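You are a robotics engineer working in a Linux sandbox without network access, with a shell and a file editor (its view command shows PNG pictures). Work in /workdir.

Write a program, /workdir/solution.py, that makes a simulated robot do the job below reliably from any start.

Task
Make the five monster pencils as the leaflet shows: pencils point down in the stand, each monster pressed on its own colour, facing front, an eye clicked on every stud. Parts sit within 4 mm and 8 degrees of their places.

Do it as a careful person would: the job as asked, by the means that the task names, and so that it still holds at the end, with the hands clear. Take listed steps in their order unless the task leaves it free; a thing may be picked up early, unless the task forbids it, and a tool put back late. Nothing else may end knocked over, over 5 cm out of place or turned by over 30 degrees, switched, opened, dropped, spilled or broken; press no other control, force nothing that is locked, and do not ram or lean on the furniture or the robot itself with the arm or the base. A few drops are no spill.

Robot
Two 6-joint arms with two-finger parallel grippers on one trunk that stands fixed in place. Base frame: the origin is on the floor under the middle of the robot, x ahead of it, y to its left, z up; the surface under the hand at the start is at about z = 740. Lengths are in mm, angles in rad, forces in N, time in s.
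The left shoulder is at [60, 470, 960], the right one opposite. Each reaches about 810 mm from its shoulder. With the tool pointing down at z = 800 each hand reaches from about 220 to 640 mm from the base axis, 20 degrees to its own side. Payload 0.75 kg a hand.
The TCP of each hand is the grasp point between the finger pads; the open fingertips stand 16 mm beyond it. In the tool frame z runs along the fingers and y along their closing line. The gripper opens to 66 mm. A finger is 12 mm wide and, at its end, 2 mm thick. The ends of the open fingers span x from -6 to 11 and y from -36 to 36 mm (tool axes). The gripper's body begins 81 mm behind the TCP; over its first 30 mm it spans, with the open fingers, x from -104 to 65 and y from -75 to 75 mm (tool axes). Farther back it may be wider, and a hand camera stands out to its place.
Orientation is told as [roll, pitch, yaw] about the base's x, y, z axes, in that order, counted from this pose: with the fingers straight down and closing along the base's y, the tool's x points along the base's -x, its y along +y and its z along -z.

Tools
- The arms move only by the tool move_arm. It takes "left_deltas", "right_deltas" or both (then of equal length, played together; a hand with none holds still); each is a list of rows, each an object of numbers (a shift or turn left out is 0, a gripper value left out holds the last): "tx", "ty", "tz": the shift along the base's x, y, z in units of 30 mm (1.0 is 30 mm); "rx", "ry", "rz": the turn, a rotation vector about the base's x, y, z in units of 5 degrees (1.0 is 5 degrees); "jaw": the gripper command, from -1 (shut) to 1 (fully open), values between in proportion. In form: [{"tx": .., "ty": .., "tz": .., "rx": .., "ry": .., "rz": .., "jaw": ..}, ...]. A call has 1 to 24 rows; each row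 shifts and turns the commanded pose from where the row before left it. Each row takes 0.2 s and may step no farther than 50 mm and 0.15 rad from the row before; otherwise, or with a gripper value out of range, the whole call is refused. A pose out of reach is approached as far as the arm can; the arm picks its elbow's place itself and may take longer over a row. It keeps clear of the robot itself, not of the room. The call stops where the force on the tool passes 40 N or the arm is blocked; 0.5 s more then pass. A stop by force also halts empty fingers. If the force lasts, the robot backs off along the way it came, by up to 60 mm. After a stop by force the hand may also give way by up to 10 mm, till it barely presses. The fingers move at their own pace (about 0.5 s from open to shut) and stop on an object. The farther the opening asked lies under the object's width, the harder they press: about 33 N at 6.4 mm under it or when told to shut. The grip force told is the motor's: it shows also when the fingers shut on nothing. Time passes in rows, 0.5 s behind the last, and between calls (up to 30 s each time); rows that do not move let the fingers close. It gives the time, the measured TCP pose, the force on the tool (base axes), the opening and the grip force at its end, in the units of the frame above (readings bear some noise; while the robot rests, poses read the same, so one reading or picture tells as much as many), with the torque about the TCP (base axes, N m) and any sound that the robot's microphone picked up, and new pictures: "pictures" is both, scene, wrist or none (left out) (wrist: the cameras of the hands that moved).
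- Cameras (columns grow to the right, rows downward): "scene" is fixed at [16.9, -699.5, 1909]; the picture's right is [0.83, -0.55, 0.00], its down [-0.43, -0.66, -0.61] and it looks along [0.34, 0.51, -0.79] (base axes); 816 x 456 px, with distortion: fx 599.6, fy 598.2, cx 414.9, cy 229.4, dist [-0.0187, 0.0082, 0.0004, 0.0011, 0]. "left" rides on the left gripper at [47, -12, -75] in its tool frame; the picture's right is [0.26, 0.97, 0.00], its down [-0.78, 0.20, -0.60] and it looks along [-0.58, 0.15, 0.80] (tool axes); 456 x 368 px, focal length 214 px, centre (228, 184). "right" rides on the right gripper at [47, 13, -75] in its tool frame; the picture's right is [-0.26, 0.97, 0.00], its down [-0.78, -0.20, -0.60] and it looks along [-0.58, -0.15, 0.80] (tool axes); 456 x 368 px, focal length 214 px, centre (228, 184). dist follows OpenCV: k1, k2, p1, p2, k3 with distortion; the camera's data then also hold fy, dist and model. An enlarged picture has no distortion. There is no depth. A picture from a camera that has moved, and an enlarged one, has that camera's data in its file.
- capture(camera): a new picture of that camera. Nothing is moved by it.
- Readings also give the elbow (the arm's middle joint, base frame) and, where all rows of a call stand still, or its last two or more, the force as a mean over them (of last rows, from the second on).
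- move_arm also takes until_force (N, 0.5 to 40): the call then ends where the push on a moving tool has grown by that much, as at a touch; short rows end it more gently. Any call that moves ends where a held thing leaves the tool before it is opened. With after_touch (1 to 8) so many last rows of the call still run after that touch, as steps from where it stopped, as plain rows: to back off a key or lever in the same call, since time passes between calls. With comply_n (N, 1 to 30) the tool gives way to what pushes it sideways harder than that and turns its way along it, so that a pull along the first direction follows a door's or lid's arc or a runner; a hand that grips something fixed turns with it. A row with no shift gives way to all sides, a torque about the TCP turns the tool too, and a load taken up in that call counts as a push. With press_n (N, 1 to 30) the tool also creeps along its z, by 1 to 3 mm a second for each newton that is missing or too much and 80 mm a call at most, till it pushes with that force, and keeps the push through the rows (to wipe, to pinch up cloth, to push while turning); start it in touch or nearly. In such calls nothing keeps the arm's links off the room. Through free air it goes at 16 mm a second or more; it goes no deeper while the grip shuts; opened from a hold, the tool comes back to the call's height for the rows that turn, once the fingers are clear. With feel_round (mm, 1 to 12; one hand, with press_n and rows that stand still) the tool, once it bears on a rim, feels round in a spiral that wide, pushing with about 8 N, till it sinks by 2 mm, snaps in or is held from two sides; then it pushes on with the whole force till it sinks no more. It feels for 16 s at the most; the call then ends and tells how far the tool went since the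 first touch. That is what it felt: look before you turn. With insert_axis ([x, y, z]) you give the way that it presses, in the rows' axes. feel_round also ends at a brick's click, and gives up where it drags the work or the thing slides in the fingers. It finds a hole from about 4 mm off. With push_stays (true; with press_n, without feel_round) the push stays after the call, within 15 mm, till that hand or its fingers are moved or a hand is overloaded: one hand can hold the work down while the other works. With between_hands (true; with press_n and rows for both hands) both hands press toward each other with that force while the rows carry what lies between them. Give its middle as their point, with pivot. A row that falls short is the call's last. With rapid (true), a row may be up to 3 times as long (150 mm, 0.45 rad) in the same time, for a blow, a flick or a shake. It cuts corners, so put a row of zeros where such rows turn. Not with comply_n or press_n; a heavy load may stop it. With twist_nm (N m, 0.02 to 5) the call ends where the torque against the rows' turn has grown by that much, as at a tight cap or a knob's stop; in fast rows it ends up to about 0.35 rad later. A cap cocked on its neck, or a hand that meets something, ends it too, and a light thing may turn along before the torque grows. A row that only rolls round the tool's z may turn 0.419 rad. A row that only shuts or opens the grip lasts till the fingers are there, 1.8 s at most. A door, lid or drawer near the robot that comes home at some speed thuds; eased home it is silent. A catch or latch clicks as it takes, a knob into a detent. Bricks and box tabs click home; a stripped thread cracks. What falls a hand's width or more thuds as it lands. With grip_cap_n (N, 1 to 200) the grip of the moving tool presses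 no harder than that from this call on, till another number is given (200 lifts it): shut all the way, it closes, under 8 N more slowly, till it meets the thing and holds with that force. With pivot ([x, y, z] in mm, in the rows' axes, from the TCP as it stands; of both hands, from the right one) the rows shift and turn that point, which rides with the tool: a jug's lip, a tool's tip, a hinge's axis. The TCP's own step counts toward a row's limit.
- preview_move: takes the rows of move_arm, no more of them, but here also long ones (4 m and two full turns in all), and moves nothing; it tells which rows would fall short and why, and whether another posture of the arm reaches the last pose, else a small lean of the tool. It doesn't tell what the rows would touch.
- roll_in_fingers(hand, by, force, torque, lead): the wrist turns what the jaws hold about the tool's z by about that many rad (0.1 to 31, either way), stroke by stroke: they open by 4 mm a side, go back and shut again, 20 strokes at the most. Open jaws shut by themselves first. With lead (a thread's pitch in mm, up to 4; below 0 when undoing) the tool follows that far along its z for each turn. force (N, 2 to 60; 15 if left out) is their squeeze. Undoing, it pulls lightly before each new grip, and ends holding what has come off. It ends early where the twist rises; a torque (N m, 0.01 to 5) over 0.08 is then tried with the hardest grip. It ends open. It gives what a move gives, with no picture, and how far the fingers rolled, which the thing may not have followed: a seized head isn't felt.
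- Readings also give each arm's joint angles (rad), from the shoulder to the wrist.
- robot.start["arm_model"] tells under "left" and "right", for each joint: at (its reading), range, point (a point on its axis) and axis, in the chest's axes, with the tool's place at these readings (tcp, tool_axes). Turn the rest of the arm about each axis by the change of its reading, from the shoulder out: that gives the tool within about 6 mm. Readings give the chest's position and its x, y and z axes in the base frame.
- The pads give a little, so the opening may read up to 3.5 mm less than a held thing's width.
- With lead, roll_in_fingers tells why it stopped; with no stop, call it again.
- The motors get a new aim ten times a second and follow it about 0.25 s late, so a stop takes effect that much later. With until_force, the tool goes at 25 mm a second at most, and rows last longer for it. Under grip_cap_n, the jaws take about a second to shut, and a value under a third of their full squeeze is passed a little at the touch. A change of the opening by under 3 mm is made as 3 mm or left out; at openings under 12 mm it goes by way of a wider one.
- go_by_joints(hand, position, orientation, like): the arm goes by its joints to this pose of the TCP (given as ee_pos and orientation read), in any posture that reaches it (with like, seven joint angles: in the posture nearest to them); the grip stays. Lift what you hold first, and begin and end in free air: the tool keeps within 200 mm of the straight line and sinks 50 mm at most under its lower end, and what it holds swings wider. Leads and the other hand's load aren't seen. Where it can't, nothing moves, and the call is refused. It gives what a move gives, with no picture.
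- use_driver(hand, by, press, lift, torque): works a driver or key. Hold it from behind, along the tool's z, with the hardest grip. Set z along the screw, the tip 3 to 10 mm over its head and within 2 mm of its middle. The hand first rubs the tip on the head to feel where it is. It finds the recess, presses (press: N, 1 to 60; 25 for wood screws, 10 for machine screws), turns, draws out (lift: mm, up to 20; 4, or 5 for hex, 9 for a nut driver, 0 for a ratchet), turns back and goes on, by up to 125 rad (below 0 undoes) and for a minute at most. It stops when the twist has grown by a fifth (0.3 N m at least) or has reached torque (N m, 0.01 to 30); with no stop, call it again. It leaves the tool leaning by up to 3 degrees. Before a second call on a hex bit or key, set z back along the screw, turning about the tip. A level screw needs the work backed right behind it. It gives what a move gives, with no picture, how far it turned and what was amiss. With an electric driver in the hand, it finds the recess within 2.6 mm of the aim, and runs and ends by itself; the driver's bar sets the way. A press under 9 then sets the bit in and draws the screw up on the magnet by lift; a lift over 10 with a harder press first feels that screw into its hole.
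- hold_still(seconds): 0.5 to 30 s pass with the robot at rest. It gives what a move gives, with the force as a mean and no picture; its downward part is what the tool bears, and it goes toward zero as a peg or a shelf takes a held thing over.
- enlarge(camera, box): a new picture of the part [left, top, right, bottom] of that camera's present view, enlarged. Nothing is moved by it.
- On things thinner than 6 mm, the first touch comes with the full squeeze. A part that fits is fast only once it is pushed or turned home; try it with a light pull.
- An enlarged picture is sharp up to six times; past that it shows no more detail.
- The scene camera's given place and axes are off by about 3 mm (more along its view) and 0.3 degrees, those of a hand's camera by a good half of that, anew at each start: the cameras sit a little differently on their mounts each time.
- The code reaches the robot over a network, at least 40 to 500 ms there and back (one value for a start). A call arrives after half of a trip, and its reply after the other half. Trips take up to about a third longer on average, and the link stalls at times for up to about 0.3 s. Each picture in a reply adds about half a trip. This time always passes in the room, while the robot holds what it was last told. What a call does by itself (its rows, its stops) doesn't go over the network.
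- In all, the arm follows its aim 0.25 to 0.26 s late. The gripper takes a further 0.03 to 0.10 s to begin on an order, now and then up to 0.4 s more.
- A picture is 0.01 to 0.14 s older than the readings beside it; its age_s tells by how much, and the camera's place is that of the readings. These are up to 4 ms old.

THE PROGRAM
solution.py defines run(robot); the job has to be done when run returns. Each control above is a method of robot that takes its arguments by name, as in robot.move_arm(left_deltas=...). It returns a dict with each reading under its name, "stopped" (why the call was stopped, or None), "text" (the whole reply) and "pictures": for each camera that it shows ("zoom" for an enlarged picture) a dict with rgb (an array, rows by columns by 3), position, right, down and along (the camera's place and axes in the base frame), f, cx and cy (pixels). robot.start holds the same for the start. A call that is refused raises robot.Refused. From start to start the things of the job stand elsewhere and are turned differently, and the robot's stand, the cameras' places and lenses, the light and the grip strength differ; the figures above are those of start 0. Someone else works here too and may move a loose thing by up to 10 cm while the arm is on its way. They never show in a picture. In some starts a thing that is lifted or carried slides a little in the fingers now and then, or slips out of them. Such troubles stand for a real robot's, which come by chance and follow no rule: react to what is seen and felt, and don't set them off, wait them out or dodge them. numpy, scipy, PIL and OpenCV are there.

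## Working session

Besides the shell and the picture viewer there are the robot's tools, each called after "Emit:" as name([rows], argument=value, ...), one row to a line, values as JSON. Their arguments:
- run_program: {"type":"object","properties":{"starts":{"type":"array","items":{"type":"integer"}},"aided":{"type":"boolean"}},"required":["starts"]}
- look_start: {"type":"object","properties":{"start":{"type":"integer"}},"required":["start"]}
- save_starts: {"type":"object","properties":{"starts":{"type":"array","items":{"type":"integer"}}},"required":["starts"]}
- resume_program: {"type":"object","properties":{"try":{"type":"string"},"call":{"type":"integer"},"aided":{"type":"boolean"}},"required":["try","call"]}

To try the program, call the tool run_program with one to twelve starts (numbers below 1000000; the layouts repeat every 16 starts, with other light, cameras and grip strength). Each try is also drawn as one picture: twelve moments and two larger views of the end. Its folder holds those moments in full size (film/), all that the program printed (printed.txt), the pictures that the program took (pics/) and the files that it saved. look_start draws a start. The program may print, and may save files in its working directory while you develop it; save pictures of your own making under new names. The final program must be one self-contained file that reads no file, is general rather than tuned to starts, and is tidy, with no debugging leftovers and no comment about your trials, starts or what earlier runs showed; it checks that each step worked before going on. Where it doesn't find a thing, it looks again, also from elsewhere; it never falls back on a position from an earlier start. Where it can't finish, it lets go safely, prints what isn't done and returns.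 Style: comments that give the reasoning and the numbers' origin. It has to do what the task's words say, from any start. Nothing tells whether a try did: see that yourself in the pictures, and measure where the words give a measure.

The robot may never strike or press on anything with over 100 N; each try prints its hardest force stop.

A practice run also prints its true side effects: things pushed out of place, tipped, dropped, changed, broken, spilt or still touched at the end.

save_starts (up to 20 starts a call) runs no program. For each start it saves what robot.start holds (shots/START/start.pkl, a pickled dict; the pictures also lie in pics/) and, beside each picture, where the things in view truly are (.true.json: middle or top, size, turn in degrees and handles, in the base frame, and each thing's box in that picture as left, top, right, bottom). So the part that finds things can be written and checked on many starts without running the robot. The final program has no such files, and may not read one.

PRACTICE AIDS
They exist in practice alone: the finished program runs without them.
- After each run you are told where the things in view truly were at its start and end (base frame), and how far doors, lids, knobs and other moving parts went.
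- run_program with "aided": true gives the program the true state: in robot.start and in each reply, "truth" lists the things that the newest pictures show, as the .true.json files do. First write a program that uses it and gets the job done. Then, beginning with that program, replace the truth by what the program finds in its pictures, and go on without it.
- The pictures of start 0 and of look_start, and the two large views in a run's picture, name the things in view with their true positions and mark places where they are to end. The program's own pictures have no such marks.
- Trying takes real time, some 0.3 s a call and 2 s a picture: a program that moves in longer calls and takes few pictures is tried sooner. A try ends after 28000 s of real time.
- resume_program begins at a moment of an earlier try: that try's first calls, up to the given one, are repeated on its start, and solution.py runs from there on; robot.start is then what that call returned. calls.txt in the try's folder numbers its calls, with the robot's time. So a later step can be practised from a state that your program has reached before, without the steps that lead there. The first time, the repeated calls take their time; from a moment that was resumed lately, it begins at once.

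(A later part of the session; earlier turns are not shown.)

```bash
cd /workdir; cat src/i_survey.py src/e_find.py; ls runs | tail -8; cat /tmp/blk.py; cat dev/sum.sh
```

```text
# ---------------------------------------------------------------- the survey

# Poses of the right hand (x, y, z, azimuth, tilt, roll); the left's are their mirror image, 100
# farther left, as the mat is. The first set looks down on the whole table. The second looks out
# from widely different postures, which the calibration needs.
OVERHEAD = [(x, y, 980, azimuth, -18, 0) for x, y, azimuth in (
    (350, -400, 10), (350, -270, 10), (410, -205, -20), (330, -30, -20), (350, -75, 10), (290, -140, 40), (410, -205, 40))]
OUTWARD = [(370, -170, 930, 20, -10, 0), (330, -300, 1050, 35, 30, 0), (500, -300, 940, 55, 45, 0),
           (500, -80, 1000, 5, 45, 0), (420, 30, 920, -10, 55, 0), (370, -170, 910, 10, 65, 0),
           (450, -150, 1000, 20, 45, 70), (470, -170, 990, 20, 45, -70), (520, 70, 960, 35, 50, 0)]
TABLE = np.array([470., 65., 0.]), (250, 535)       # middle and half sizes of what the arms reach


def sweep(rig, poses):
    """Pictures with both hands, as (arm, reading, picture); from higher where things are in the way.

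    Each further attempt looks from other places.
    """
    shift, shots = 35 * np.array([np.sin(3 * rig.failures), np.sin(4 * rig.failures), 0]), []
    for arm in rig.arms:
        rig.other(arm).park()
        for x, y, z, azimuth, tilt, roll in poses:
            places = shift + [x, y * arm.side + 50 * (1 - arm.side), z] + np.outer([0, 30, 60, 90], UP)
            q = arm.joints(places, tool(azimuth * arm.side, tilt, roll * arm.side))
            q = q[arm.clearance(q, arm.obstacles()) > 25]
            if len(q):
                arm.travel(q[0], hold=1, jaw=OPEN)
                picture = arm.picture()
                shots.append((arm, arm.reading, picture))
    return shots


def views_of(shots):
    return [arm.view(picture, reading) for arm, reading, picture in shots]


def white_balance(arm, views):
    """The gains that make the mat grey. Under the hand it is the bluer half; wood is the other."""
    mat = Mosaic(views, np.array([440., 100 - 200 * arm.side, MAT]), (120, 200), 8)
    pixels = mat.rgb[mat.seen & (mat.value < 250)] + 1
    blue = pixels[:, 2] / pixels[:, 0]
    return 1 / np.median((pixels / pixels.mean(1, keepdims=True))[blue > np.median(blue)], 0)


def over_table(world, views, height, step):
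    return Mosaic(views, TABLE[0] + (world.level + height) * UP, TABLE[1], step)


def locate_stand(world, views):
    """Find the stand; what stands in it goes along. Once monsters hide its holes, it is taken to stay."""
    holes, score = find_holes(over_table(world, views, STAND_HEIGHT, 2))
    log('  stand', holes[2], score)  #dev
    if score < 0.25 and not world.surveyed:
        raise Trouble('the stand is not to be seen')
    if score > 0.2:
        for part in *world.pencils.values(), *world.monsters.values():
            if part.placed:
                part.move(part.place + holes[list(COLOURS).index(part.colour)] - world.hole(part.colour), part.axes)
        world.holes = holes


def locate_loose(world, views):
    """Find the parts on the table: in their rack, on their pegs or on the mat.

    A pencil that was let go in its hole but not yet seen there may have fallen, so it is looked for too.
    """
    sheets = [over_table(world, views, height, 2) for height in (PENCIL_HEIGHT, 4)]
    for pencil in (p for p in world.pencils.values() if not p.checked):
        place, way, score = max((find_pencil(sheet, pencil.colour) for sheet in sheets), key=lambda f: f[2])
        log('  found', pencil, place, way * 10, score)  #dev
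        if score > 0.12:
            pencil.move(place, lying(way))
            pencil.placed = False
        elif not pencil.placed:
            raise Trouble('the %s is not to be seen' % pencil)
    sheet = over_table(world, views, PEG_HEIGHT + 5, 3)
    for monster in (m for m in world.monsters.values() if not m.placed):
        place, score = find_monster(sheet, monster.colour)
        log('  found', monster, place, score)  #dev
        if score < 0.4:
            raise Trouble('the %s is not to be seen' % monster)
        peg = world.pegs.setdefault(monster.colour, place - 5 * UP)
        monster.known, monster.doubt = False, float(norm(place - peg) > 15)
        monster.move(np.r_[place[:2], world.level - SOCKET if monster.doubt else peg[2]], monster.axes)
    world.eyes = [eye for eye in world.eyes if eye.placed]
    sheet = over_table(world, views, EYE_HEIGHT + PUPIL[2], 1)
    allowed = 1. * (distance(sheet.grid, world.solids()[1:]) > 6)
    for blank in world.blanks:
        allowed[norm(sheet.grid - blank, axis=2) < 20] *= 0.6
    pupils = find_eyes(sheet, allowed, sum(len(studs_of(colour)) for colour in COLOURS) - len(world.eyes))
    for place, score in (pupil for pupil in pupils if pupil[1] > 0.09):
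        world.eyes.append(Part('eye', 'white', place - PUPIL))
        world.eyes[-1].doubt = ramp(score / pupils[0][1], 0.75, 0.4)
    log('  eyes', [(p[:2].round().tolist(), round(float(s), 2)) for p, s in pupils], find_eyes(sheet, allowed, len(pupils) + 1)[-1])  #dev


def first_survey(rig):
    """Calibrate, then find the stand, the fixtures and all parts."""
    world = rig.world = World()
    overhead = sweep(rig, OVERHEAD)
    shots = overhead + sweep(rig, OUTWARD)
    marks = calibrate(rig, shots)
    for arm in rig.arms:
        arm.balance = arm.balance * white_balance(arm, views_of(shot for shot in overhead if shot[0] is arm))
    views = views_of(shots)
    pickle.dump([v.__dict__ for v in views], open('over.pkl', 'wb'))  #dev
    # The calibration leaves all heights off by a few mm alike: by as much as makes the pencils sharpest.
    rack, rises = over_table(world, views, PENCIL_HEIGHT, 2), np.arange(-8, 8.1, 0.5)
    middle = np.median([find_pencil(rack, colour)[0] for colour in COLOURS], 0)
    world.level += rises[np.argmax([Mosaic(views, middle + (rise + 0.7) * UP, 90, 1).agreement() for rise in rises])]
    locate_stand(world, views)
    world.fixtures.append(find_leaflet(marks))
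    locate_loose(world, views)
    for pencil in world.pencils.values():       # the rack's two rails
        world.fixtures += [solid(pencil.place + pencil.axes @ [11, 0, along], (8, 22, 7), 0, pencil.axes)
                           for along in (-42, 48)]
    world.fixtures += [solid(peg - 20 * UP, (0, 0, 20), 4) for peg in world.pegs.values()]
    world.surveyed = True
    log('level', world.level)  #dev


def survey_again(rig):
    views = views_of(sweep(rig, OVERHEAD))
    pickle.dump([v.__dict__ for v in views], open('over%d.pkl' % rig.calls, 'wb'))  #dev
    locate_stand(rig.world, views)
    locate_loose(rig.world, views)


# ---------------------------------------------------------------- finding things from above

# Sizes, measured in the pictures. Heights are over the mat, which lies 9 over the table's 740.
MAT = 749.
PENCIL_LENGTH, PENCIL_HEIGHT = 175., 18.
STAND_HEIGHT, STAND_HALF, HOLE_PITCH, HOLE_DEPTH = 56., np.array([35., 170.]), 66., 50.
WOOD = np.array([0.3, 0., -0.3])        # bare wood's red, green and blue, less its grey, as shares
PEG_HEIGHT = 43.                        # of the middle of a monster on its peg
EYE_HEIGHT, PUPIL = 9.7, np.array([-9.2, 0., 5.1])      # the ball's middle; the pupil from there


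def find_holes(top):
    """The stand's five holes, left to right, and its plainness, in a mosaic of its top.

    That is an oblong of wood, lighter than the mat and the table, with dark holes along its middle.
    """
    shade = np.log(top.rgb[..., 0] + 20)
    wood = ramp(top.rgb[..., 0] / (top.rgb[..., 2] + 1), 1.05, 1.15) * top.seen
    spots = ramp(top.dark_spot(5, 14), 0, 0.3)
    found, pitches = [], np.arange(2, -3, -1) * HOLE_PITCH
    for angle in np.radians(np.arange(-45, 45.1, 0.5)):
        at = top.offsets(184) @ turn(2, angle)[:2, :2]
        oblong = ramp((np.abs(at) - STAND_HALF).max(2), 1, -1)
        holes = np.hypot(at[..., :1], at[..., 1:] - pitches).min(2) < 4
        middle, score = top.best(top.rim(shade, oblong, 2, 0.01) * top.mean(wood, oblong) * (0.2 + 0.8 * top.mean(spots, holes)))
        found.append((middle + np.outer(pitches, turn(2, angle)[:, 1]), score))
    return max(found, key=lambda f: f[1])


def find_monster(mosaic, colour):
    """Middle and plainness of a round blob of the colour; cloths and the leaflet are too wide."""
    tint = mosaic.tint(colour) * mosaic.seen
    return mosaic.best(mosaic.ring(tint, 0, 20) - mosaic.ring(tint, 34, 46))


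def find_line(sheet, colour, angles):
    """Rough middle, direction and plainness of a pencil in a sheet's plane, at one of these degrees."""
    paint = sheet.hued(colour) * np.maximum(sheet.saturation - COLOURS[colour][2] / 2, 0) * sheet.seen
    at, found = sheet.offsets(80), []
    for angle in np.radians(angles):    # a strip 7 wide, not more: the rack's rails have 14
        along, across = np.abs(np.moveaxis(at @ turn(2, angle)[:2, :2], -1, 0))
        sides = (across > 5.5) & (across < 8.5)
        strip = sheet.mean(paint, (along < 76) & (across < 3)) - 1.3 * sheet.mean(paint, (along < 76) & sides)
        found.append((*sheet.best(strip), angle))
    middle, score, angle = max(found, key=lambda f: f[1])
    way, side = turn(2, angle)[:2, :2].T @ sheet.directions
    if score < 0.02:
        return middle, way, 0.
    paint = paint * np.maximum(paint - sheet.ring(paint, 7, 12), 0)
    for _ in range(3):      # the line through the painted points near it
        along, across = (sheet.grid - middle) @ way, (sheet.grid - middle) @ side
        near = (np.abs(along) < 80) & (np.abs(across) < 7)
        slope, shift = np.polyfit(along[near], across[near], 1, w=np.sqrt(paint[near] + 1e-9))
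        middle, way, side = middle + shift * side, unit(way + slope * side), unit(side - slope * way)
    return middle, way, score


def find_pencil(sheet, colour):
    """Middle, direction from point to end, and plainness of a lying pencil."""
    middle, way, score = find_line(sheet, colour, np.arange(0, 180, 2.))
    if not score:
        return middle, way, score
    # Of its ends, one is blunt and one a cone of bare wood, 18 long: try that either way round.
    along, across = (sheet.grid - middle) @ way, np.abs((sheet.grid - middle) @ np.cross(UP, way))
    near = (across < 5) & (np.abs(np.abs(along) - 86) < 24) & sheet.seen
    slices, which = np.unique(2 * np.round(along[near] / 2), return_inverse=True)
    chroma = sheet.rgb[near] / (sheet.grey[near, None] + 10)
    chroma = np.stack([np.bincount(which, c - chroma.mean(1)) for c in chroma.T], 1) / np.bincount(which)[:, None]
    fits = []
    for shift, sign in itertools.product(np.arange(-20, 20.1, 0.5), (1, -1)):
        from_point = sign * (slices - shift) + PENCIL_LENGTH / 2
        rest = chroma - np.outer(np.interp(from_point, [3, 17, 21], [0, 0.5, 0]), WOOD)
        model = np.c_[np.ones(len(slices)), np.interp(from_point, [17, 21, 172, 177], [0, 1, 1, 0])]
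        fits.append((((model @ np.linalg.lstsq(model, rest, rcond=None)[0] - rest) ** 2).sum(), shift, sign))
    _, shift, sign = min(fits)
    log('   pencil', colour, round(score, 2), min(f[0] for f in fits if f[2] != sign) / min(fits)[0])  #dev
    return middle + shift * way, sign * way, score


def find_eyes(mosaic, allowed, count):
    """So many pupils, the plainest first, with their plainness: black dots on a light, unpainted ground.

    A white ball counts as a faint pupil, for an eye that has tipped hides its own.
    """
    ground = (ramp(mosaic.ring(mosaic.saturation, 6, 16), 0.25, 0.15) * (mosaic.ring(mosaic.seen, 0, 8) > 0.99)
              * ramp(mosaic.all_round(7) / np.median(mosaic.grey), 0.5, 0.7))
    round_edge = mosaic.rim(np.log(mosaic.grey + 20), norm(mosaic.offsets(14), axis=2) < EYE_RADIUS, 1, 0.01)
    white = ramp(mosaic.ring(mosaic.saturation, 0, 8), 0.15, 0.08) * ramp(mosaic.ring(mosaic.grey, 0, 8) / np.median(mosaic.grey), 0.8, 1)
    ball = ramp(round_edge * white, 0.4, 0.8) * (mosaic.ring(mosaic.seen, 0, 12) > 0.99)
    score, found = np.maximum(mosaic.dark_spot(2.2, 7) * ground, 0.26 * ball) * allowed, []
    for _ in range(count):
        found.append(mosaic.best(score))
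        score[norm(mosaic.grid - found[-1][0], axis=2) < 16] = 0
    return found


def find_leaflet(marks):
    """The leaflet as a solid: the plane that holds most marks over the table, with a wide rim."""
    marks = marks[(marks[:, 2] > MAT + 40) & (norm(marks[:, :2], axis=1) < 1000)]
    trios = marks[np.random.default_rng(0).integers(len(marks), size=(300, 3))]
    normals = unit(np.cross(trios[:, 1] - trios[:, 0], trios[:, 2] - trios[:, 0]) + 1e-9)
    on_plane = np.abs(marks @ normals.T - (normals * trios[:, 0]).sum(1)) < 4
    marks = marks[on_plane[:, on_plane.sum(0).argmax()]]
    normal = np.linalg.svd(marks - marks.mean(0), full_matrices=False)[2][2]
    across = unit(np.cross(UP, normal))
    axes = np.stack([normal, across, np.cross(normal, across)], 1)
    low, high = np.percentile(marks @ axes, [1, 99], axis=0)
    return solid(axes @ (low + high) / 2 - 40 * axes[:, 2], (high - low) / 2 + [0, 50, 70], 0, axes)


041_start176
041_start181
042_start184
042_start197
043_start209
043_start210
043_start214
043_start223
import re,sys,glob
c=lambda s: re.sub(r'\s+',' ',s.replace('array','').replace('[ ','[')).strip()
num=lambda s:[float(x) for x in re.findall(r'-?\d+\.?\d*',s)]
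for f in sorted(glob.glob('/workdir/runs/%s*/o.txt'%sys.argv[1])):
    L=open(f).read().split('\n'); on=False; so=[]
    for i,l in enumerate(L):
        if l.startswith('== '): on='press_monster' in l; name=l.split()[2]; g=None
        if not on: continue
        if l.startswith('  grip '): g=' '.join(c(l).split()[3:8])
        if l.startswith('   socket ['):
            n=num(l); so.append('%+.1f%s'%(n[3],'' if n[-2]>.8 and n[-1]>.3 else '?')+'/g%.0f'%n[7])
        if 'socket is' in l: off=num(l)[:2]
        if l.startswith('   hover'):
            h=num(l)
            if g: print(f[-9:-6],name,g); g=None
        if 'TROUBLE' in l: print('      ',l)
        if l.startswith('   BLOCKED') or '   CLICK' in l:
            j=i-1
            while not L[j].startswith('    down'): j-=1
            k=j
            while L[k-1].startswith('    down'): k-=1
            D=[num(x) for x in L[k:j+1]]
            z=[d for d in D if d[2]<1.5] or D[-1:]
            print('     ',l.split()[0][:5],'pen',h[:2],'aside',h[3:5],'yaw/tilt',h[9:11],' '.join(so),'off',off,'at',z[0][:2],'z',D[-1][2]); so=[]
# usage: sum.sh run  -> compact trace of monster/eye steps
sed -n '/== press_monster/,$p' /workdir/runs/$1/o.txt | grep "${2:-imprint\|CLICK\|BLOCKED\|TROUBLE\|^== \|hover\|gripped\|readings\|  grip \|monster \[\|>>}" | sed "s/array//g; s/  */ /g; s/('T', (/T/g; s/\[ /[/g; s/ xz.*cost/ cost/" | cut -c1-165
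```

```bash
cd /workdir; python3 /tmp/blk.py 043_start209 | cut -c1-190 | head -70
```

```text
209 green left az 0.0 tilt 34.0
      CLICK pen [7.8, -0.8] aside [0.0, 0.0] yaw/tilt [-3.0, 0.0] -1.9/g18 -1.2/g16 off [-1.8, 0.3] at [0.3, 0.1] z -9.4
209 purple right az 72.0 tilt 52.0
      BLOCK pen [7.1, -2.6] aside [0.0, 0.0] yaw/tilt [0.0, 1.0] -0.1/g18 -2.5/g17 off [2.9, 0.2] at [-0.2, 0.9] z -0.6
      BLOCK pen [8.8, -4.0] aside [-0.5, -1.6] yaw/tilt [1.0, 2.0] +0.1/g13 -0.3/g11 off [0.4, -0.0] at [0.0, 0.1] z -1.1
      BLOCK pen [9.4, -5.0] aside [0.5, 1.6] yaw/tilt [2.0, 2.0] +1.3/g21 +0.3/g24 off [-1.2, -0.5] at [-0.2, -0.8] z -0.4
       TROUBLE the purple monster has slid in the fingers 656
209 purple right az 72.0 tilt 52.0
      BLOCK pen [9.8, -4.2] aside [0.0, 0.0] yaw/tilt [1.0, 3.0] +0.4/g17 +2.0/g15 off [1.3, -1.6] at [0.8, -0.1] z -0.0
      BLOCK pen [9.5, -4.4] aside [-0.5, -1.6] yaw/tilt [3.0, 3.0] -0.6/g17 -0.3/g15 off [0.3, 0.4] at [-0.6, 0.5] z 0.6
      BLOCK pen [9.6, -4.6] aside [0.5, 1.6] yaw/tilt [3.0, 4.0] +0.2/g19 +0.1/g18 off [-0.1, -0.2] at [0.9, -1.1] z 0.1
      BLOCK pen [10.0, -3.9] aside [-1.6, 0.5] yaw/tilt [4.0, 4.0] -0.3/g18 -0.1/g16 off [0.3, 0.2] at [0.3, 0.1] z 0.3
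       TROUBLE the purple monster has slid in the fingers 857
209 purple right az 72.0 tilt 52.0
      BLOCK pen [8.8, -5.1] aside [0.0, 0.0] yaw/tilt [1.0, 2.0] +0.8/g14 -1.9/g12 off [2.8, -0.7] at [-0.0, 0.4] z -0.6
      BLOCK pen [9.7, -1.5] aside [-0.6, -1.6] yaw/tilt [2.0, 3.0] +0.9/g21 -1.4/g19 off [-2.3, 0.4] at [1.0, -0.5] z 0.1
      BLOCK pen [9.4, -0.0] aside [0.6, 1.6] yaw/tilt [5.0, 4.0] +0.1/g22 -0.1/g20 off [-0.2, 0.0] at [-0.6, 0.4] z -0.3
       TROUBLE the purple monster has slid in the fingers 1032
209 purple right az 72.0 tilt 52.0
      BLOCK pen [9.6, -3.5] aside [0.0, 0.0] yaw/tilt [2.0, 2.0] -0.7/g15 +1.4/g13 off [2.0, -0.9] at [0.7, 0.4] z -0.2
      BLOCK pen [10.0, -4.3] aside [-0.5, -1.6] yaw/tilt [2.0, 3.0] +0.2/g15 +0.2/g16 off [-0.1, -0.2] at [-1.1, -0.6] z -0.3
       TROUBLE the purple monster has slid in the fingers 1164
209 purple right az 72.0 tilt 52.0
      BLOCK pen [10.1, -4.5] aside [0.0, 0.0] yaw/tilt [2.0, 2.0] -1.4/g22 +0.9/g21 off [2.3, -0.3] at [0.2, 0.0] z 0.4
      BLOCK pen [10.4, -4.3] aside [-0.5, -1.6] yaw/tilt [2.0, 3.0] -0.7/g19 -0.2/g17 off [0.6, 0.3] at [0.6, 0.7] z 0.1
      BLOCK pen [9.6, -3.4] aside [0.5, 1.6] yaw/tilt [4.0, 3.0] +0.9/g22 +0.7/g20 off [-0.4, -0.7] at [-0.8, -2.4] z 0.4
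       TROUBLE the purple monster has slid in the fingers 1326
209 purple right az 72.0 tilt 52.0
      BLOCK pen [9.5, -4.6] aside [0.0, 0.0] yaw/tilt [0.0, 1.0] -1.9/g21 -0.4/g20 off [1.8, 0.8] at [0.6, -0.8] z -1.1
      BLOCK pen [9.0, -4.2] aside [-0.5, -1.6] yaw/tilt [1.0, 2.0] -0.5/g11 +0.1/g9 off [0.6, 0.1] at [-0.2, -0.4] z -1.0
      BLOCK pen [9.6, -2.6] aside [0.5, 1.6] yaw/tilt [2.0, 2.0] -0.2/g21 -0.4/g20 off [-0.2, 0.4] at [-0.6, 0.8] z -0.7
      BLOCK pen [9.0, -4.6] aside [-1.6, 0.5] yaw/tilt [3.0, 2.0] +0.8?/g16 -1.5?/g15 off [0.0, 0.0] at [-0.3, 0.6] z -0.3
       TROUBLE the purple monster has slid in the fingers 1530
209 purple right az 72.0 tilt 52.0
      BLOCK pen [9.2, -4.5] aside [0.0, 0.0] yaw/tilt [1.0, 2.0] -1.2/g22 +0.6/g21 off [1.8, -0.1] at [-0.2, 0.1] z -0.7
      BLOCK pen [9.2, -4.8] aside [-0.5, -1.6] yaw/tilt [2.0, 3.0] +0.2/g18 +0.6/g16 off [0.3, -0.5] at [0.9, -1.5] z -0.4
      BLOCK pen [8.6, -2.8] aside [0.5, 1.6] yaw/tilt [4.0, 4.0] +0.1/g20 -0.5/g18 off [0.6, -0.0] at [0.1, 0.2] z 0.8
       TROUBLE the purple monster has slid in the fingers 1700
209 purple right az 72.0 tilt 52.0
      CLICK pen [8.8, -3.4] aside [0.0, 0.0] yaw/tilt [2.0, 2.0] -0.1/g17 -1.1?/g16 off [0.0, 0.1] at [0.6, -1.1] z -13.2
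209 orange right az 78.0 tilt 46.0
      BLOCK pen [-8.3, -2.7] aside [0.0, 0.0] yaw/tilt [0.0, 0.0] -0.5/g22 -0.5/g21 off [0.3, 0.5] at [-0.7, -0.3] z -1.0
      CLICK pen [-11.9, -3.4] aside [-0.4, -1.7] yaw/tilt [1.0, 0.0] +0.2/g12 -0.6/g11 off [0.7, -0.2] at [-0.8, -0.4] z -10.1
209 blue right az 90.0 tilt 40.0
      CLICK pen [-6.0, -4.4] aside [0.0, 0.0] yaw/tilt [1.0, 1.0] +1.0/g22 +1.3/g25 off [-0.8, -1.0] at [0.2, 0.2] z -10.4
209 red right az 84.0 tilt 34.0
       TROUBLE the red monster is not in the right hand 2041
       TROUBLE the right arm was stopped: stopped in row 3 (right hand): the held thing left the tool; the commanded pose is now the measured one 2132
       TROUBLE the red monster is not in the right hand 2144
209 red right az 72.0 tilt 28.0
      BLOCK pen [5.5, -5.2] aside [0.0, 0.0] yaw/tilt [-1.0, 1.0] +1.1/g18 +2.2/g21 off [-1.7, -1.1] at [-0.2, -0.3] z -2.4
      BLOCK pen [4.8, -6.1] aside [-0.5, -1.6] yaw/tilt [1.0, 1.0] +0.2/g17 +0.3/g16 off [-0.3, -0.1] at [-0.3, 0.2] z -2.0
      BLOCK pen [3.7, -5.9] aside [0.5, 1.6] yaw/tilt [2.0, 1.0] -0.1/g23 -0.8/g26 off [0.9, 0.0] at [-0.7, 1.5] z -1.7
      CLICK pen [3.3, -7.9] aside [-1.6, 0.5] yaw/tilt [2.0, 2.0] +0.1/g19 -0.2/g22 off [0.3, -0.1] at [-0.5, -0.2] z -13.1
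```

```bash
cd /workdir; grep -n "TROUBLE\|^== \|  eyes \|INJ\|inject" runs/043_start210/o.txt | cut -c1-260 | tail -60
```

```text
68:  eyes [([376.0, -230.0], 0.47), ([321.0, -201.0], 0.46), ([320.0, -256.0], 0.46), ([376.0, -124.0], 0.45), ([377.0, -79.0], 0.44), ([323.0, -158.0], 0.42), ([309.0, -92.0], 0.42), ([377.0, -173.0], 0.41)] (array([ 338. , -266. ,  761.3]), np.float64(0.1452
71:== stand_pencil green pencil time 239.7
121:== check_pencil green pencil time 396.1
126:== stand_pencil purple pencil time 409.9
171:== check_pencil purple pencil time 518.5
176:== stand_pencil orange pencil time 529.4
223:== check_pencil orange pencil time 634.1
228:== stand_pencil blue pencil time 644.4
278:== check_pencil blue pencil time 765.9
283:== stand_pencil red pencil time 775.9
331:== check_pencil red pencil time 888.6
336:== press_monster green monster time 898.2
566:== turn_front green monster time 1427.6
573:== press_monster purple monster time 1443.9
699:== turn_front purple monster time 1718.7
706:== press_monster orange monster time 1737.6
778:== turn_front orange monster time 1904.6
786:== press_monster blue monster time 1931.6
909:== turn_front blue monster time 2162.3
917:== press_monster red monster time 2184.5
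1038:== turn_front red monster time 2434.5
1046:== press_eye green monster time 2461.4
1101:== press_eye purple monster time 2577.9
1155:== press_eye purple monster time 2672.9
1231:== press_eye orange monster time 2839.4
1292:== press_eye orange monster time 2976.7
1385:== press_eye blue monster time 3170.9
1407:INJECTED SLIP white eye [ 437.8 -182.5  885.3]
1413:TROUBLE the white eye is not in the right hand 1490
1441:  eyes [([319.0, -256.0], 0.45), ([319.0, -201.0], 0.43), ([474.0, -181.0], 0.21)] (array([568. , 143. , 761.3]), np.float64(0.20149195194244385))
1443:== turn_front blue monster time 3339.5
1450:== press_eye blue monster time 3377.1
1508:== press_eye red monster time 3482.1
1561:== press_eye red monster time 3583.0
1567:TROUBLE the red monster is not as it should be 1653
1569:== press_eye red monster time 3601.8
1586:TROUBLE no hand can bring the white eye to its place 1673
1588:== press_eye red monster time 3674.4
1590:TROUBLE no hand can bring the white eye to its place 1673
1607:  eyes [([471.0, -180.0], 0.25)] (array([670. , 224. , 761.3]), np.float64(0.22672052681446075))
1609:== press_eye red monster time 3751.7
1628:INJECTED SLIP white eye [ 449.4 -195.4  877.2]
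1634:TROUBLE the white eye is not in the right hand 1731
1663:  eyes [([568.0, 148.0], 0.28)] (array([ 448. , -194. ,  761.3]), np.float64(0.24247191846370697))
1665:== turn_front red monster time 3917.3
1668:== press_eye red monster time 3917.3
1678:TROUBLE the eye is not where it was 1787
1696:  eyes [([448.0, -194.0], 0.25)] (array([691. , 160. , 761.3]), np.float64(0.16292481124401093))
1698:== press_eye red monster time 4067.3
1708:TROUBLE the eye is not where it was 1832
1725:  eyes [([691.0, 219.0], 0.18)] (array([ 447. , -194. ,  761.3]), np.float64(0.15388850569725035))
1727:== press_eye red monster time 4189.7
1733:TROUBLE the eye is not where it was 1869
1750:  eyes [([670.0, 225.0], 0.16)] (array([ 448. , -195. ,  761.3]), np.float64(0.14944402277469634))
1752:== press_eye red monster time 4307.4
1754:TROUBLE no hand can get a look at [679. 225. 756.] 1901
1756:== press_eye red monster time 4307.4
1758:TROUBLE no hand can get a look at [679. 225. 756.] 1901
1760:== press_eye red monster time 4307.4
1762:TROUBLE no hand can get a look at [679. 225. 756.] 1901
```

```bash
cd /workdir; awk '/== press_monster purple/{c++} c==2' runs/043_start209/o.txt | sed "s/array//g; s/  */ /g; s/('T', (/T/g; s/\[ /[/g" | cut -c1-200 | head -75
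```

```text
== press_monster purple monster time 1475.7
 face left [307. -61. 796.5] 0.46
 travel left [293.4 -41.7 838.3] 1 room 33.92
 face right [303.7 -64.5 774.5] 1.41
 travel left [308.1 406.6 1049.2] 0 room 30.25
 travel right [303.6 -133.7 826.2] 0 room 37.19
 monster [302.6 -64.4 775.2] 58.34 pair 58.0 scores 0.84 0.37 0.34 miss 0.43 lean [0. 0.] ([307.0, -64.0, 776.0], 58.0, 2)
 choose 3.0 3.0 None
 grip purple monster right az 72.0 tilt 52.0 slant 0.0 xz -0.79 cost 3.0
 look [-24 60 -8] 33.81 0.45 [14.6] -1.0
 travel right [267.6 -116. 849.6] 1 room 14.59
 look [-18 0 0] 35.13 0.46 [34.9] 0.5
 travel right [311.6 -75.1 840. ] 0 room 21.33
 twice [302.1 -64.5 798.6] d [-0.5 -0.1 1.4] miss 0.09 scores 0.33 0.35
 settle right 1 [-1.1 -0.2 -0.7] [-0.1 0.3 0.3]
 settle right 4 [0.5 0.6 0.3] [0. -0.1 -0.4]
 imprint [1.8 0.6] 0.57 0.21
 readings say [-0.2 0.2 0.6] picture [-0. 1.9 0.3]
 gripped purple monster 33.2 [-0.3 -0.8 -0.1] [-0.5 -0.5 0.5] T[-4.9, 0.5, 0.6]), 1, 2)
 draw [-1. -0.7 0. ] 0.46 [-0.4 0.5 0. ] [-1.7 0.6 -4.8]
 draw [-1.2 -0.8 0. ] 4.41 [-0.3 0.4 0.4] [-1.8 -1.2 -5.8]
 draw [1. 0.5 0. ] 11.42 [-0. -0.3 0.4] [2.1 1.7 -5.9]
 draw [1.5 1.5 0. ] 20.07 [0.4 -0.4 0.6] [3.9 3.3 -6.3]
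 draw [-0.3 -1. 0. ] 24.86 [-0.3 0.1 1.1] [1.5 2.5 -7. ]
 draw [-0.6 -0.2 0. ] 31.91 [-0.1 0.3 1.2] [2.4 2.2 -5.8]
 lifted [0.7 0.6 49.7] T[-5.3, 0.1, 0.3]), 2, 2)
 yaw 0.0
 look [6 60 0] 25.92 0.53 [45.] -1.84
 travel right [423.9 89.6 990.6] 1 room 27.88
 look [12 0 -8] 18.18 0.57 [34.5] 1.13
 travel right [478. 61.7 990.5] 0 room 34.54
 twice [481.8 80.8 928.7] d [-1.5 2.4 0.2] miss 0.01 scores 0.77 0.83
 hover [9.8 -4.2 0.2] [0. 0. 0.] T[-3.4, 0.1, -0. ]), 1, 3) ([479.0, 84.0, 842.0], 0.0, 5)
 imprint [0. 0.] 0.55 0.55
 settle right 1 [1.3 -1.2 0.9] [0.1 -0.1 0.2]
 face left [481.4 81. 938.7] 0.94
 travel left [418.4 90. 941.1] 1 room 20.33
 foot 13.6 1.33 0.45 44.2
 socket [-6.2 -7.9 0. ] 0.38 frames [1.9 -3.9 -1. ] gap 16.81 scores 1.0 0.97
 face left [481.4 81. 938.7] 0.76
 travel left [400.4 80.5 925.2] 2 room 20.17
 foot 12.8 2.21 0.51 45.8
 socket [1.8 -9.8 0. ] 1.97 frames [3. -0.2 -0.3] gap 15.23 scores 1.0 0.91
 socket is off by [1.3 -1.6 0. ] tool [0.7 -1.7 -0.9]
 travel left [308.1 406.6 1049.2] 1 room 23.44
 down [0.5 -1.4 6.5] [0.4 -1. -0.3] lag 2.53 [4.4 3.4 3.9]
 down [-0.4 -0.5 5.3] [0.7 -0.6 -0.3] lag 2.91 [-4. -4.3 2.2]
 down [-0.2 1. 6.1] [1.1 -0.9 -0.2] lag 2.77 [-1.1 -2.4 2.6]
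 down [0.4 0.7 2.8] [1. -0.7 -0.5] lag 2.78 [1.9 1.2 3.4]
 down [0.8 -0.1 0.3] [0.7 -0.6 -0.6] lag 3.07 [-7.3 -8.6 3.1]
 down [0.6 0.2 0.1] [0.6 -0.6 -0.8] lag 4.02 [1.1 -1.3 6.6]
 down [0.4 0.2 0. ] [0.6 -0.7 -0.7] lag 5.06 [-6.2 -7.3 5. ]
 down [0.3 0.3 0.1] [0.6 -0.7 -0.6] lag 6.13 [-1.4 -2.4 6.5]
 down [0.6 0. -0.1] [0.4 -0.9 -0.5] lag 7.02 [-8. -10.1 5.9]
 down [0.1 0.3 -0. ] [0.5 -0.5 -0.7] lag 7.91 [-4. -5.9 8.1]
 BLOCKED
 draw [0.4 -0.3 0. ] -0.18 [0.1 0.1 -0.3] [10.2 11.5 2.8]
 draw [-0.6 -1. 0. ] 0.09 [-0.2 0.3 -0.1] [6.7 8.5 -1.8]
 draw [-0.4 -1.4 0. ] 0.36 [-0.3 0.2 -0.1] [3.4 4.9 -3.7]
 draw [-1.5 -0.5 0. ] 5.37 [0.2 0.2 0. ] [1.7 1.5 -4.6]
 draw [0.1 -0.2 0. ] 14.29 [0.5 0. -0.4] [-2. -1.3 -5.6]
 look [6 60 0] 27.04 0.53 [44.9] -1.84
 travel right [423.9 89.6 990.6] 0 room 23.35
 look [12 0 -8] 18.53 0.57 [34.8] 1.07
 travel right [478. 61.7 990.5] 0 room 33.57
 twice [481.5 80.6 928.4] d [-0.3 -0.1 -0.3] miss 0.01 scores 0.77 0.69
 hover [9.5 -4.4 -0.1] [-0.5 -1.6 0. ] T[-2.7, -2.2, 0.2]), 3, 3) ([479.0, 84.0, 842.0], 0.0, 4)
 imprint [0.6 -0.3] 0.45 0.45
 settle right 2 [-0.3 -0.4 0.8] [0.4 0.1 0.3]
 face left [481.1 80.8 938.4] 0.93
 travel left [418. 89.8 940.8] 1 room 19.72
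 foot 12.8 1.03 0.34 44.8
 socket [-6.3 -7.8 0. ] -0.56 frames [1.2 -3.9 -0.3] gap 16.63 scores 1.0 0.98
 face left [481.1 80.8 938.4] 0.75
 travel left [400.1 80.4 924.9] 1 room 21.19
```

```bash
cd /workdir; cat dev/off.py; cat src/s_dev.py; sed -n 1696,1710p runs/043_start210/o.txt | cut -c1-250
```

```text
"""offline: load a survey run and calibrate"""
import os,sys,pickle; os.environ['LOGF']='/dev/null'; exec(open('/workdir/solution.py').read()); OUT=sys.stdout
sys.path.insert(0,'/workdir/dev'); from u import grid
class FakeRobot:
    def __init__(s,n): s.start=pickle.load(open(f'/workdir/shots/{n%16}/start.pkl','rb'))
def survey_of(run):
    D=pickle.load(open(f'/workdir/runs/{run}/D.pkl','rb')); rig=Rig(FakeRobot(int(run.split('start')[1])),World()); shots=[]
    for name,reading,rgb,mount,lens,truth in D:
        arm=rig.arms[name=='right']; arm.mount=arm.told_mount=mount; arm.lens=lens; arm.reading=reading
        v=arm.view(dict(rgb=rgb,f=lens[0],cx=lens[1][0],cy=lens[1][1])); v.truth=truth; shots.append((arm,reading,v))
    return rig,shots
def mk(d):
    v=View.__new__(View); v.__dict__.update(d); return v
def views_of(r): return [mk(d) for n,d in pickle.load(open(f'/tmp/{r}.pkl','rb'))]
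def loadv(run):
    L=[]
    with open(f'/workdir/runs/{run}/views.pkl','rb') as f:
        while 1:
            try: L.append(mk(pickle.load(f)))
            except EOFError: break
    return L
def patch(v,c,half,n=120):
    z=unit(c-v.place); x=unit(np.cross(z,UP)); y=np.cross(z,x); g=np.linspace(-half,half,n)
    return v.sample(c+g[None,:,None]*x+g[:,None,None]*y)
def save(ims,n,f='/tmp/a.png'): cv2.imwrite(f,grid([np.ascontiguousarray(i[...,::-1]) if i.ndim==3 else i for i in ims],n))
def survey_views(run): return [mk({**d,'arm':n}) for n,d in pickle.load(open(f'/workdir/runs/{run}/survey.pkl','rb'))]
SHIFT={0:(0,0),8:(0,0),10:(0,0),12:(0,0),1:(-50,0),3:(-50,0),2:(-50,50),4:(-100,150),5:(0,50),6:(-50,100),14:(-50,100),7:(-100,0),9:(-100,0),11:(0,100),13:(0,100),15:(-100,100)}
TP=dict(purple=233,red=271,blue=309,green=347,orange=385); TM=dict(green=(530,-242,-81),orange=(530,-317,-93),purple=(615,-205,-90),red=(615,-280,-85),blue=(615,-355,-104))
def surveyed(run):
    S,cal,marks,T=pickle.load(open(f'/workdir/runs/{run}/S.pkl','rb')); n=int(run.split('start')[1]); rig=Rig(FakeRobot(n),World())
    for a,(o,m) in zip(rig.arms,cal): a.offset,a.mount=o,m
    return rig,[(rig.arms[nm=='right'],r,p) for nm,r,p in S],marks,T,np.r_[SHIFT[n%16],0]
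R22=['022_start%d'%n for n in (8,20,23,27,30,31,34,44)]
def top(m): return np.ascontiguousarray(np.clip(m,0,255).astype(np.uint8).swapaxes(0,1)[::-1,::-1])
def prep(r):
    rig,shots,marks,T,d=surveyed(r)
    for arm in rig.arms:
        V=[a.view(p,q) for a,q,p in shots if a is arm][:6]
        m=Mosaic(V,np.array([440.,100-200*arm.side,749]),(120,200),8); px=m.rgb[m.seen&(m.value<250)]; b=px[:,2]/px[:,0]; g=np.median((px/px.mean(1,keepdims=True))[b>np.median(b)],0); arm.balance=1/g
    return [a.view(p,q) for a,q,p in shots],marks,T,d
def old(n):
    V=loadv(f'021_start{n}'); S=survey_views(f'021_start{n}')
    for v in V+S: v.open=np.ones(v.rgb.shape[:2],np.uint8)
    m=Mosaic([S[k] for k in (12,13,14,15)],np.array([440.,-100,749]),(120,200),8); px=m.rgb[m.seen&(m.value<250)&(m.value>70)]; b=px[:,2]/px[:,0]; g=np.median((px/px.mean(1,keepdims=True))[b>np.median(b)],0)
    for v in V: v.rgb=np.minimum(v.rgb/g,255).astype(np.uint8)
    return V
def mark(v,c,half,n,*pts):
    im=patch(v,c,half,n).copy(); z=unit(c-v.place); x=unit(np.cross(z,UP)); y=np.cross(z,x)
    for p,r in pts:
        d=p-v.place; d=d*((c-v.place)@z)/(d@z)+v.place-c; cv2.circle(im,(int(16*((d@x+half)/2/half*(n-1))),int(16*((d@y+half)/2/half*(n-1)))),int(16*r*n/2/half),(0,255,0),1,cv2.LINE_AA,4)
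    return im
import base64
class Rb: start={}
def ck(r,n): return restore(Rb,base64.b64encode(open(f'/workdir/runs/{r}/ck_{n}.pkl','rb').read()))
def checkpoint(rig, name):  #dev
    robot, rig.robot = rig.robot, None  #dev
    import io  #dev
    class P(pickle.Pickler):  #dev
        def persistent_id(s, o): return o.__name__ if isinstance(o, type) and o in (Rig, Arm, World, Part, Grip) else None  #dev
    def flat(o):  #dev
        return dict(o.__dict__)  #dev
    parts = rig.world.parts(); W = flat(rig.world)  #dev
    for k in ('pencils', 'monsters', 'eyes'): W.pop(k)  #dev
    A = [{**flat(a), 'rig': None, 'held': parts.index(a.held) if a.held else None, 'grip': a.grip and tuple(a.grip), 'imprint': None} for a in rig.arms]  #dev
    pickle.dump((rig.calls, W, [{**flat(p), 'eyes': {k: parts.index(e) for k, e in p.eyes.items()}} for p in parts], A, getattr(rig, 'memo', {})), open('ck_%s.pkl' % name, 'wb')); rig.robot = robot  #dev
    log('CHECKPOINT', name, rig.calls)  #dev
def restore(robot, blob):  #dev
    import base64  #dev
    calls, W, P, A, memo = pickle.loads(base64.b64decode(blob)); w = World(); w.__dict__.update(W); parts = []  #dev
    for d in P:  #dev
        p = Part.__new__(Part); p.__dict__.update(d); parts.append(p)  #dev
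        if p.kind == 'eye': w.eyes.append(p)  #dev
        else: getattr(w, p.kind + 's')[p.colour] = p  #dev
    for p in parts: p.eyes = {k: parts[i] for k, i in getattr(p, 'eyes', {}).items()}; p.doubt = getattr(p, 'doubt', 0.); p.known = getattr(p, 'known', False); p.finished = getattr(p, 'finished', False); p.checked = getattr(p, 'checked', p.placed)  #dev
    w.surveyed = True  #dev
    rig = Rig.__new__(Rig); rig.robot, rig.world, rig.calls, rig.truth, rig.nviews, rig.tag, rig.memo, rig.heard = robot, w, calls, robot.start.get('truth'), 0, '', memo, ''  #dev
    rig.time = rig.failures = 0  #dev
    rig.arms = tuple(Arm.__new__(Arm) for a in A)  #dev
    for a, d in zip(rig.arms, A): a.__dict__.update(d); a.rig = rig; a.held = None if d['held'] is None else parts[d['held']]; a.grip = d['grip'] and Grip(*d['grip'])  #dev
    return rig  #dev
def true(rig, kind, p):  #dev
    T = [t for t in rig.truth or [] if t['name'].endswith(kind)]  #dev
    if not T: return None  #dev
    t = min(T, key=lambda t: norm(np.array(t['centre']) - p)); return t['centre'], t['yaw'] + 90, t['tilt']  #dev
def gap_to_truth(rig, part):  #dev
    t = true(rig, part.kind, part.place)  #dev
    return t and norm(part.place - t[0]) < 30 and ('T', part.place - t[0], round(np.degrees(heading(part.axes[:, 0])) - t[1]), t[2])  #dev
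  eyes [([448.0, -194.0], 0.25)] (array([691. , 160. , 761.3]), np.float64(0.16292481124401093))
CHECKPOINT 1822 1822
== press_eye red monster time 4067.3
  face right [480.1 -72.  949.5] 0.69
  travel right [486.4 -73.  995.5] 1 room 25.64
   lag [  2.9 -31.1  70.8  -6.1 -82.2  -5.1] [  7.5   5.3  10.7   0.2  11.3 -23.2]
  face right [482.9 -77.9 927.5] 0.78
  travel right [424.3 -80.6 932.9] 1 room 19.66
   monster [483.3 -77.2 928.8] 1.51 pair -1.46 scores 1.0 0.64 0.35 miss 0.15 lean [-0.5 -2.9] ([479.0, -71.0, 929.0], 0.0, 4)
  face right [ 457.2 -194.   756.2] 0.76
  travel right [ 434.4 -195.7  833.6] 2 room 30.87
   eye [ 448.3 -195.2  756.2] -156.32 scores 0.82 0.12 7.34 ([448.0, -190.0, 758.0], 12.0, 180)
TROUBLE the eye is not where it was 1832
  travel right [ 308.1 -406.6 1049.2] 0 room 36.68
  travel left [340.2 534.6 980. ] 0 room 167.43
```

```bash
cd /workdir; cat src/f_close.py
```

```text
# ---------------------------------------------------------------- finding things in close-ups

# A monster's own axes: x from its face to its back, z up, the origin 27 over its socket's mouth.
# An eye's are alike, with the origin in the middle of the ball.
SOCKET, FLANGE, STUD_APART = -27., 22., 11.5
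EYE_RADIUS = 9.5
TWO_EYED = 'purple', 'orange', 'red'
DARK_MOUTHED = 'green', 'orange'


def studs_of(colour):
    """Middles of the flanges' tops, in the monster's axes."""
    return np.array([[0, y, FLANGE] for y in ((STUD_APART, -STUD_APART) if colour in TWO_EYED else (0,))])


def pale(patch):
    """White plastic or yarn: hardly coloured, and not much darker than the brightest round it."""
    bright = np.percentile(patch.grey, 97)
    return ramp(patch.blur(patch.saturation, 0.2), 0.42, 0.22) * ramp(patch.grey, 0.2 * bright, 0.4 * bright)


def grooves(patch):
    """The shade without an eye's fine grooves, how deep those are, and how free of dye each point is."""
    shade = np.log(patch.grey + 20)
    filled = cv2.morphologyEx(shade, cv2.MORPH_CLOSE, np.ones((5, 5)))
    return filled, patch.blur(filled - patch.blur(shade, 0.1), 0.3), ramp(patch.blur(patch.saturation, 0.3), 0.4, 0.2)


def ball_score(patch):
    """An eye's ball: white, ribbed where the mat is smooth, and with a round edge."""
    filled, ribs, undyed = grooves(patch)
    ribs = ribs * undyed
    ribs = np.clip(ribs / (np.percentile(ribs, 100 - 8 * min(1, 2000 / patch.step ** 2 / ribs.size)) + 1e-3), 0, 1)
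    white, disc = ramp(filled - np.percentile(filled, 97), -0.7, -0.2) * undyed, patch.disc(EYE_RADIUS + 0.3)
    ribbed = patch.contrast(ribs, disc, 2.2) + patch.mean(ribs, disc) - patch.ring(ribs, 11, 14)
    return (patch.rim(filled, patch.disc(EYE_RADIUS), 0.3, 0.03) + ribbed / 2) * patch.mean(white, disc) ** 2


def pupil_score(patch):
    """A pupil: a black bead, 6 across, with no black round it."""
    bright = np.percentile(patch.grey, 90)
    return patch.contrast(ramp(patch.grey, 0.42 * bright, 0.25 * bright) * patch.open, patch.disc(3), 1.5)


def seated_score(patch, monster):
    """An eye on its stud. It may be in the hand's shade or before the white leaflet, so its pupil counts too."""
    filled, ribs, undyed = grooves(patch)
    white = undyed * ramp(filled - np.log(np.percentile(patch.grey, 90) + 20), -1.2, -0.8)
    ribs, disc = ramp(ribs, 0.01, 0.06) * white, patch.disc(EYE_RADIUS + 0.3)
    with_collar = disc | patch.outline(13, cylinder(6, -EYE_HEIGHT - 2.3, 0))
    ball = patch.contrast(white, with_collar, 2) + patch.contrast(ribs, disc, 2.2) + patch.mean(ribs, disc)
    pupil = patch.blur(cv2.dilate(np.maximum(pupil_score(patch), 0), np.ones((13, 13))), 1)       # it may look a little aside
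    return np.maximum(ball, 0) * patch.mean(white, disc) ** 2 * (0.3 + patch.seen_from(pupil, monster.axes @ PUPIL))


def stud_score(patch, colour):
    """The middle of a stud's flange, 12 across under a pin 5 high, by its white against the yarn."""
    yarn, stud = patch.tint(colour), patch.outline(11, cylinder(6, -2.3, 0), cylinder(2.2, 0, 5))
    return patch.contrast(pale(patch) * (1 - yarn) - yarn, stud, 2) / 2


def sight_ball(view, guess, reach):
    patch = Patch(view, guess, reach + 14)
    return patch.peak(ball_score(patch), reach)


def sight_stud(view, colour, guess, reach):
    patch = Patch(view, guess, reach + 14)
    return patch.peak(stud_score(patch, colour), reach)


def sight_crown(view, monster, guess, reach, turns=np.radians(np.arange(-12, 13, 4))):
    """The middle between a monster's studs, by these or by the eyes on them; and which turn fits."""
    patch, studs = Patch(view, guess, reach + 30), studs_of(monster.colour) * [1, 1, 0]
    scores = [seated_score(patch, monster) if k in monster.eyes else stud_score(patch, monster.colour)
              for k in range(len(studs))]
    roots = np.sqrt(np.maximum(scores, 0))      # so that two faint studs count more than one plain one
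    studs[list(monster.eyes), 2] = EYE_HEIGHT
    # The guess may be 8 too near or too far, which is 6 per cent of the distance.
    found = [(patch.peak(np.mean([patch.seen_from(root, turn(2, angle) @ monster.axes @ stud * scale)
                                  for root, stud in zip(roots, studs)], 0) ** 2, reach), angle)
             for angle, scale in (itertools.product(turns, (0.94, 1, 1.06)) if len(studs) > 1 else [(0., 1)])]
    return max(found, key=lambda f: f[0].score)


def sight_pupil(view, guess, reach):
    patch = Patch(view, guess, reach + 6)
    return patch.peak(pupil_score(patch), reach)


def sight_seated(view, monster, stud, reach):
    patch = Patch(view, monster.eyes[stud].place, reach + 18)
    return patch.peak(seated_score(patch, monster), reach)


def sight_top(view, colour, guess, reach):
    """A standing pencil's blunt end: the lead, 2 across, in even, bare wood, with the painted shaft under it."""
    patch = Patch(view, guess, reach + 12)
    patch.grey = patch.rgb[..., 0] - 0.4 * np.minimum(patch.rgb[..., 2], patch.rgb[..., 0])     # a glinting lead is dark in this
    squash = abs(patch.sight[2])
    end, paint = patch.outline(12, cylinder(3.8, 0, 0)), patch.hued(colour) * ramp(patch.saturation, 0.1, 0.3)
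    shaft = patch.mean(paint, patch.outline(12, cylinder(2.8, -14, 0)) > end)       # sunlight may bleach it
    mean, square, saturation = (patch.ring(image, 1.6, 3, squash) for image in (patch.grey, patch.grey ** 2, patch.saturation))
    wood = np.interp(saturation, [0.04, 0.12, 0.55, 0.68], [0, 1, 1, 0])
    even = ramp(np.sqrt(np.abs(square - mean ** 2)) / (mean + 3), 0.25, 0.08)
    return patch.peak(patch.dark_spot(1, 2.2, squash) * wood * even * (0.9 + 0.6 * shaft), reach)


def sight_shaft(view, colour, guess, reach):
    """The middle of a standing pencil, 7.5 thick, at the height of the guess."""
    patch = Patch(view, guess, reach + 10)
    across, along = np.abs(np.moveaxis(patch.offsets(8), -1, 0))
    paint = patch.tint(colour)
    score = patch.mean(paint, (across < 3.7) & (along < 6)) - patch.mean(paint, (across > 3.7) & (across < 6) & (along < 6))
    return patch.peak(score * (np.abs(patch.at[..., 1]) < 0.1), reach)


def sight_foot(view, monster):
    """The middle of a held monster's flat underside, seen level: its outline is alike on both sides."""
    patch = Patch(view, monster.place + (SOCKET + 12) * UP, 32)
    yarn = patch.blur(patch.tint(monster.colour, 1.5), 1) > 0.7      # without its hair; the stand tinges it from below
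    middle = len(yarn) // 2

    def extent(lines):
        return np.logical_and.accumulate(lines, 1).sum(1) * patch.step

    under = np.median(extent(yarn.T[middle - 40:middle + 41, middle::-1]))
    band = yarn[np.abs(patch.at[:, 0, 1] + under - 7) < 4.5]      # the fingers end 15 over the underside
    right, left = extent(band[:, middle:]), extent(band[:, middle::-1])
    # Seen at a slant, the nearer end of an oval (half axes 19 and 13, or 19 and 17) looks larger.
    wide = monster.axes[:, 1]
    nearer = (190 if monster.colour in TWO_EYED else 70) * (wide @ patch.sight) * (wide @ patch.directions[0])
    across = np.median(right - left) / 2 + nearer / norm(patch.centre - view.place)
    log('   foot', under, across, np.std(right - left) / 2, np.median(right + left))  #dev
    whole = (right + left > 22) & (right + left < 50) & (np.abs(right - left - 2 * across) < 3.5)
    return Sighting(view.place, patch.centre + np.array([across, -under]) @ patch.directions, whole.mean() * (3 < under < 21))


def sight_body(view, colour, guess):
    """A monster's middle by its outline, however it lies; the patch, and in it the plastic within that outline."""
    patch = Patch(view, guess, 64, 0.5)
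    tint = patch.tint(colour)
    rough = patch.peak(patch.ring(tint, 0, 22) - patch.ring(tint, 34, 46), 36)
    yarn = (patch.blur(tint, 1) > 0.6) & (norm(patch.grid - rough.point, axis=2) < 35)
    outline = np.zeros(yarn.shape, np.uint8)
    if yarn.any():
        cv2.fillConvexPoly(outline, cv2.convexHull(cv2.findNonZero(yarn.astype(np.uint8))), 1)
        rough = rough._replace(point=patch.grid[outline > 0].mean(0))
    plastic = cv2.morphologyEx(pale(patch) * (1 - tint) * outline, cv2.MORPH_OPEN, np.ones((6, 6)))     # without the mouth
    return rough, patch, plastic


def face_turn(view, colour, place, axes):
    """The turn about its own z that puts a monster's mouth where it shows, and the mouth's plainness."""
    patch = Patch(view, place, 34)
    depth, bulge = (15.7, 0.004) if colour in TWO_EYED else (20.2, 0.02)      # of the face, before the middle
    y, z = np.meshgrid(np.arange(-13.5, 14, 0.5), np.arange(-6.5, 7, 0.5))
    if colour in DARK_MOUTHED:      # a smile of black thread, 15 wide, with less colour than the yarn round it
        chroma = patch.value * patch.saturation
        thread = ramp(patch.blur(chroma, 0.3) / (patch.blur(chroma, 2.5) + 3), 0.85, 0.35)
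        mouth, rest = (np.abs(y) < 7.5) & (np.abs(z + 2 - 0.075 * y * y) < 0.7), 1
    else:                           # a white zigzag
        yarn = np.median(patch.value[(patch.tint(colour) > 0.5) | (norm(patch.at, axis=2) < 3)])
        thread = patch.blur(ramp(patch.saturation, 0.42, 0.22) * ramp(patch.value, 0.6 * yarn, 0.9 * yarn), 0.5)
        mouth, rest = (np.abs(y) < 8.5) & (np.abs(z) < 3), 2
    body, found = patch.blur(patch.hued(colour), 1), [(0., 0.)]
    for angle, height in itertools.product(np.radians(np.arange(-180, 180, 2)), np.arange(-15, -5, 0.5)):
        turned = axes @ turn(2, angle)
        if turned[:, 0] @ patch.sight > 0.55:
            skin = place + np.stack([bulge * y * y - depth, y, z + height], -1) @ turned.T
            seen, around = (patch.shown_at(image, skin) for image in (thread, body))
            found.append(((seen[mouth].mean() - rest * seen[~mouth].mean()) * around[~mouth].mean(), angle))
    scores, angles = np.array(found).T
    off = wrap(angles - angles[scores.argmax()])
    weight = np.maximum(scores - 0.8 * scores.max(), 0) * (np.abs(off) < 0.3) + 1e-12
    return angles[scores.argmax()] + weight @ off / weight.sum(), scores.max()
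```

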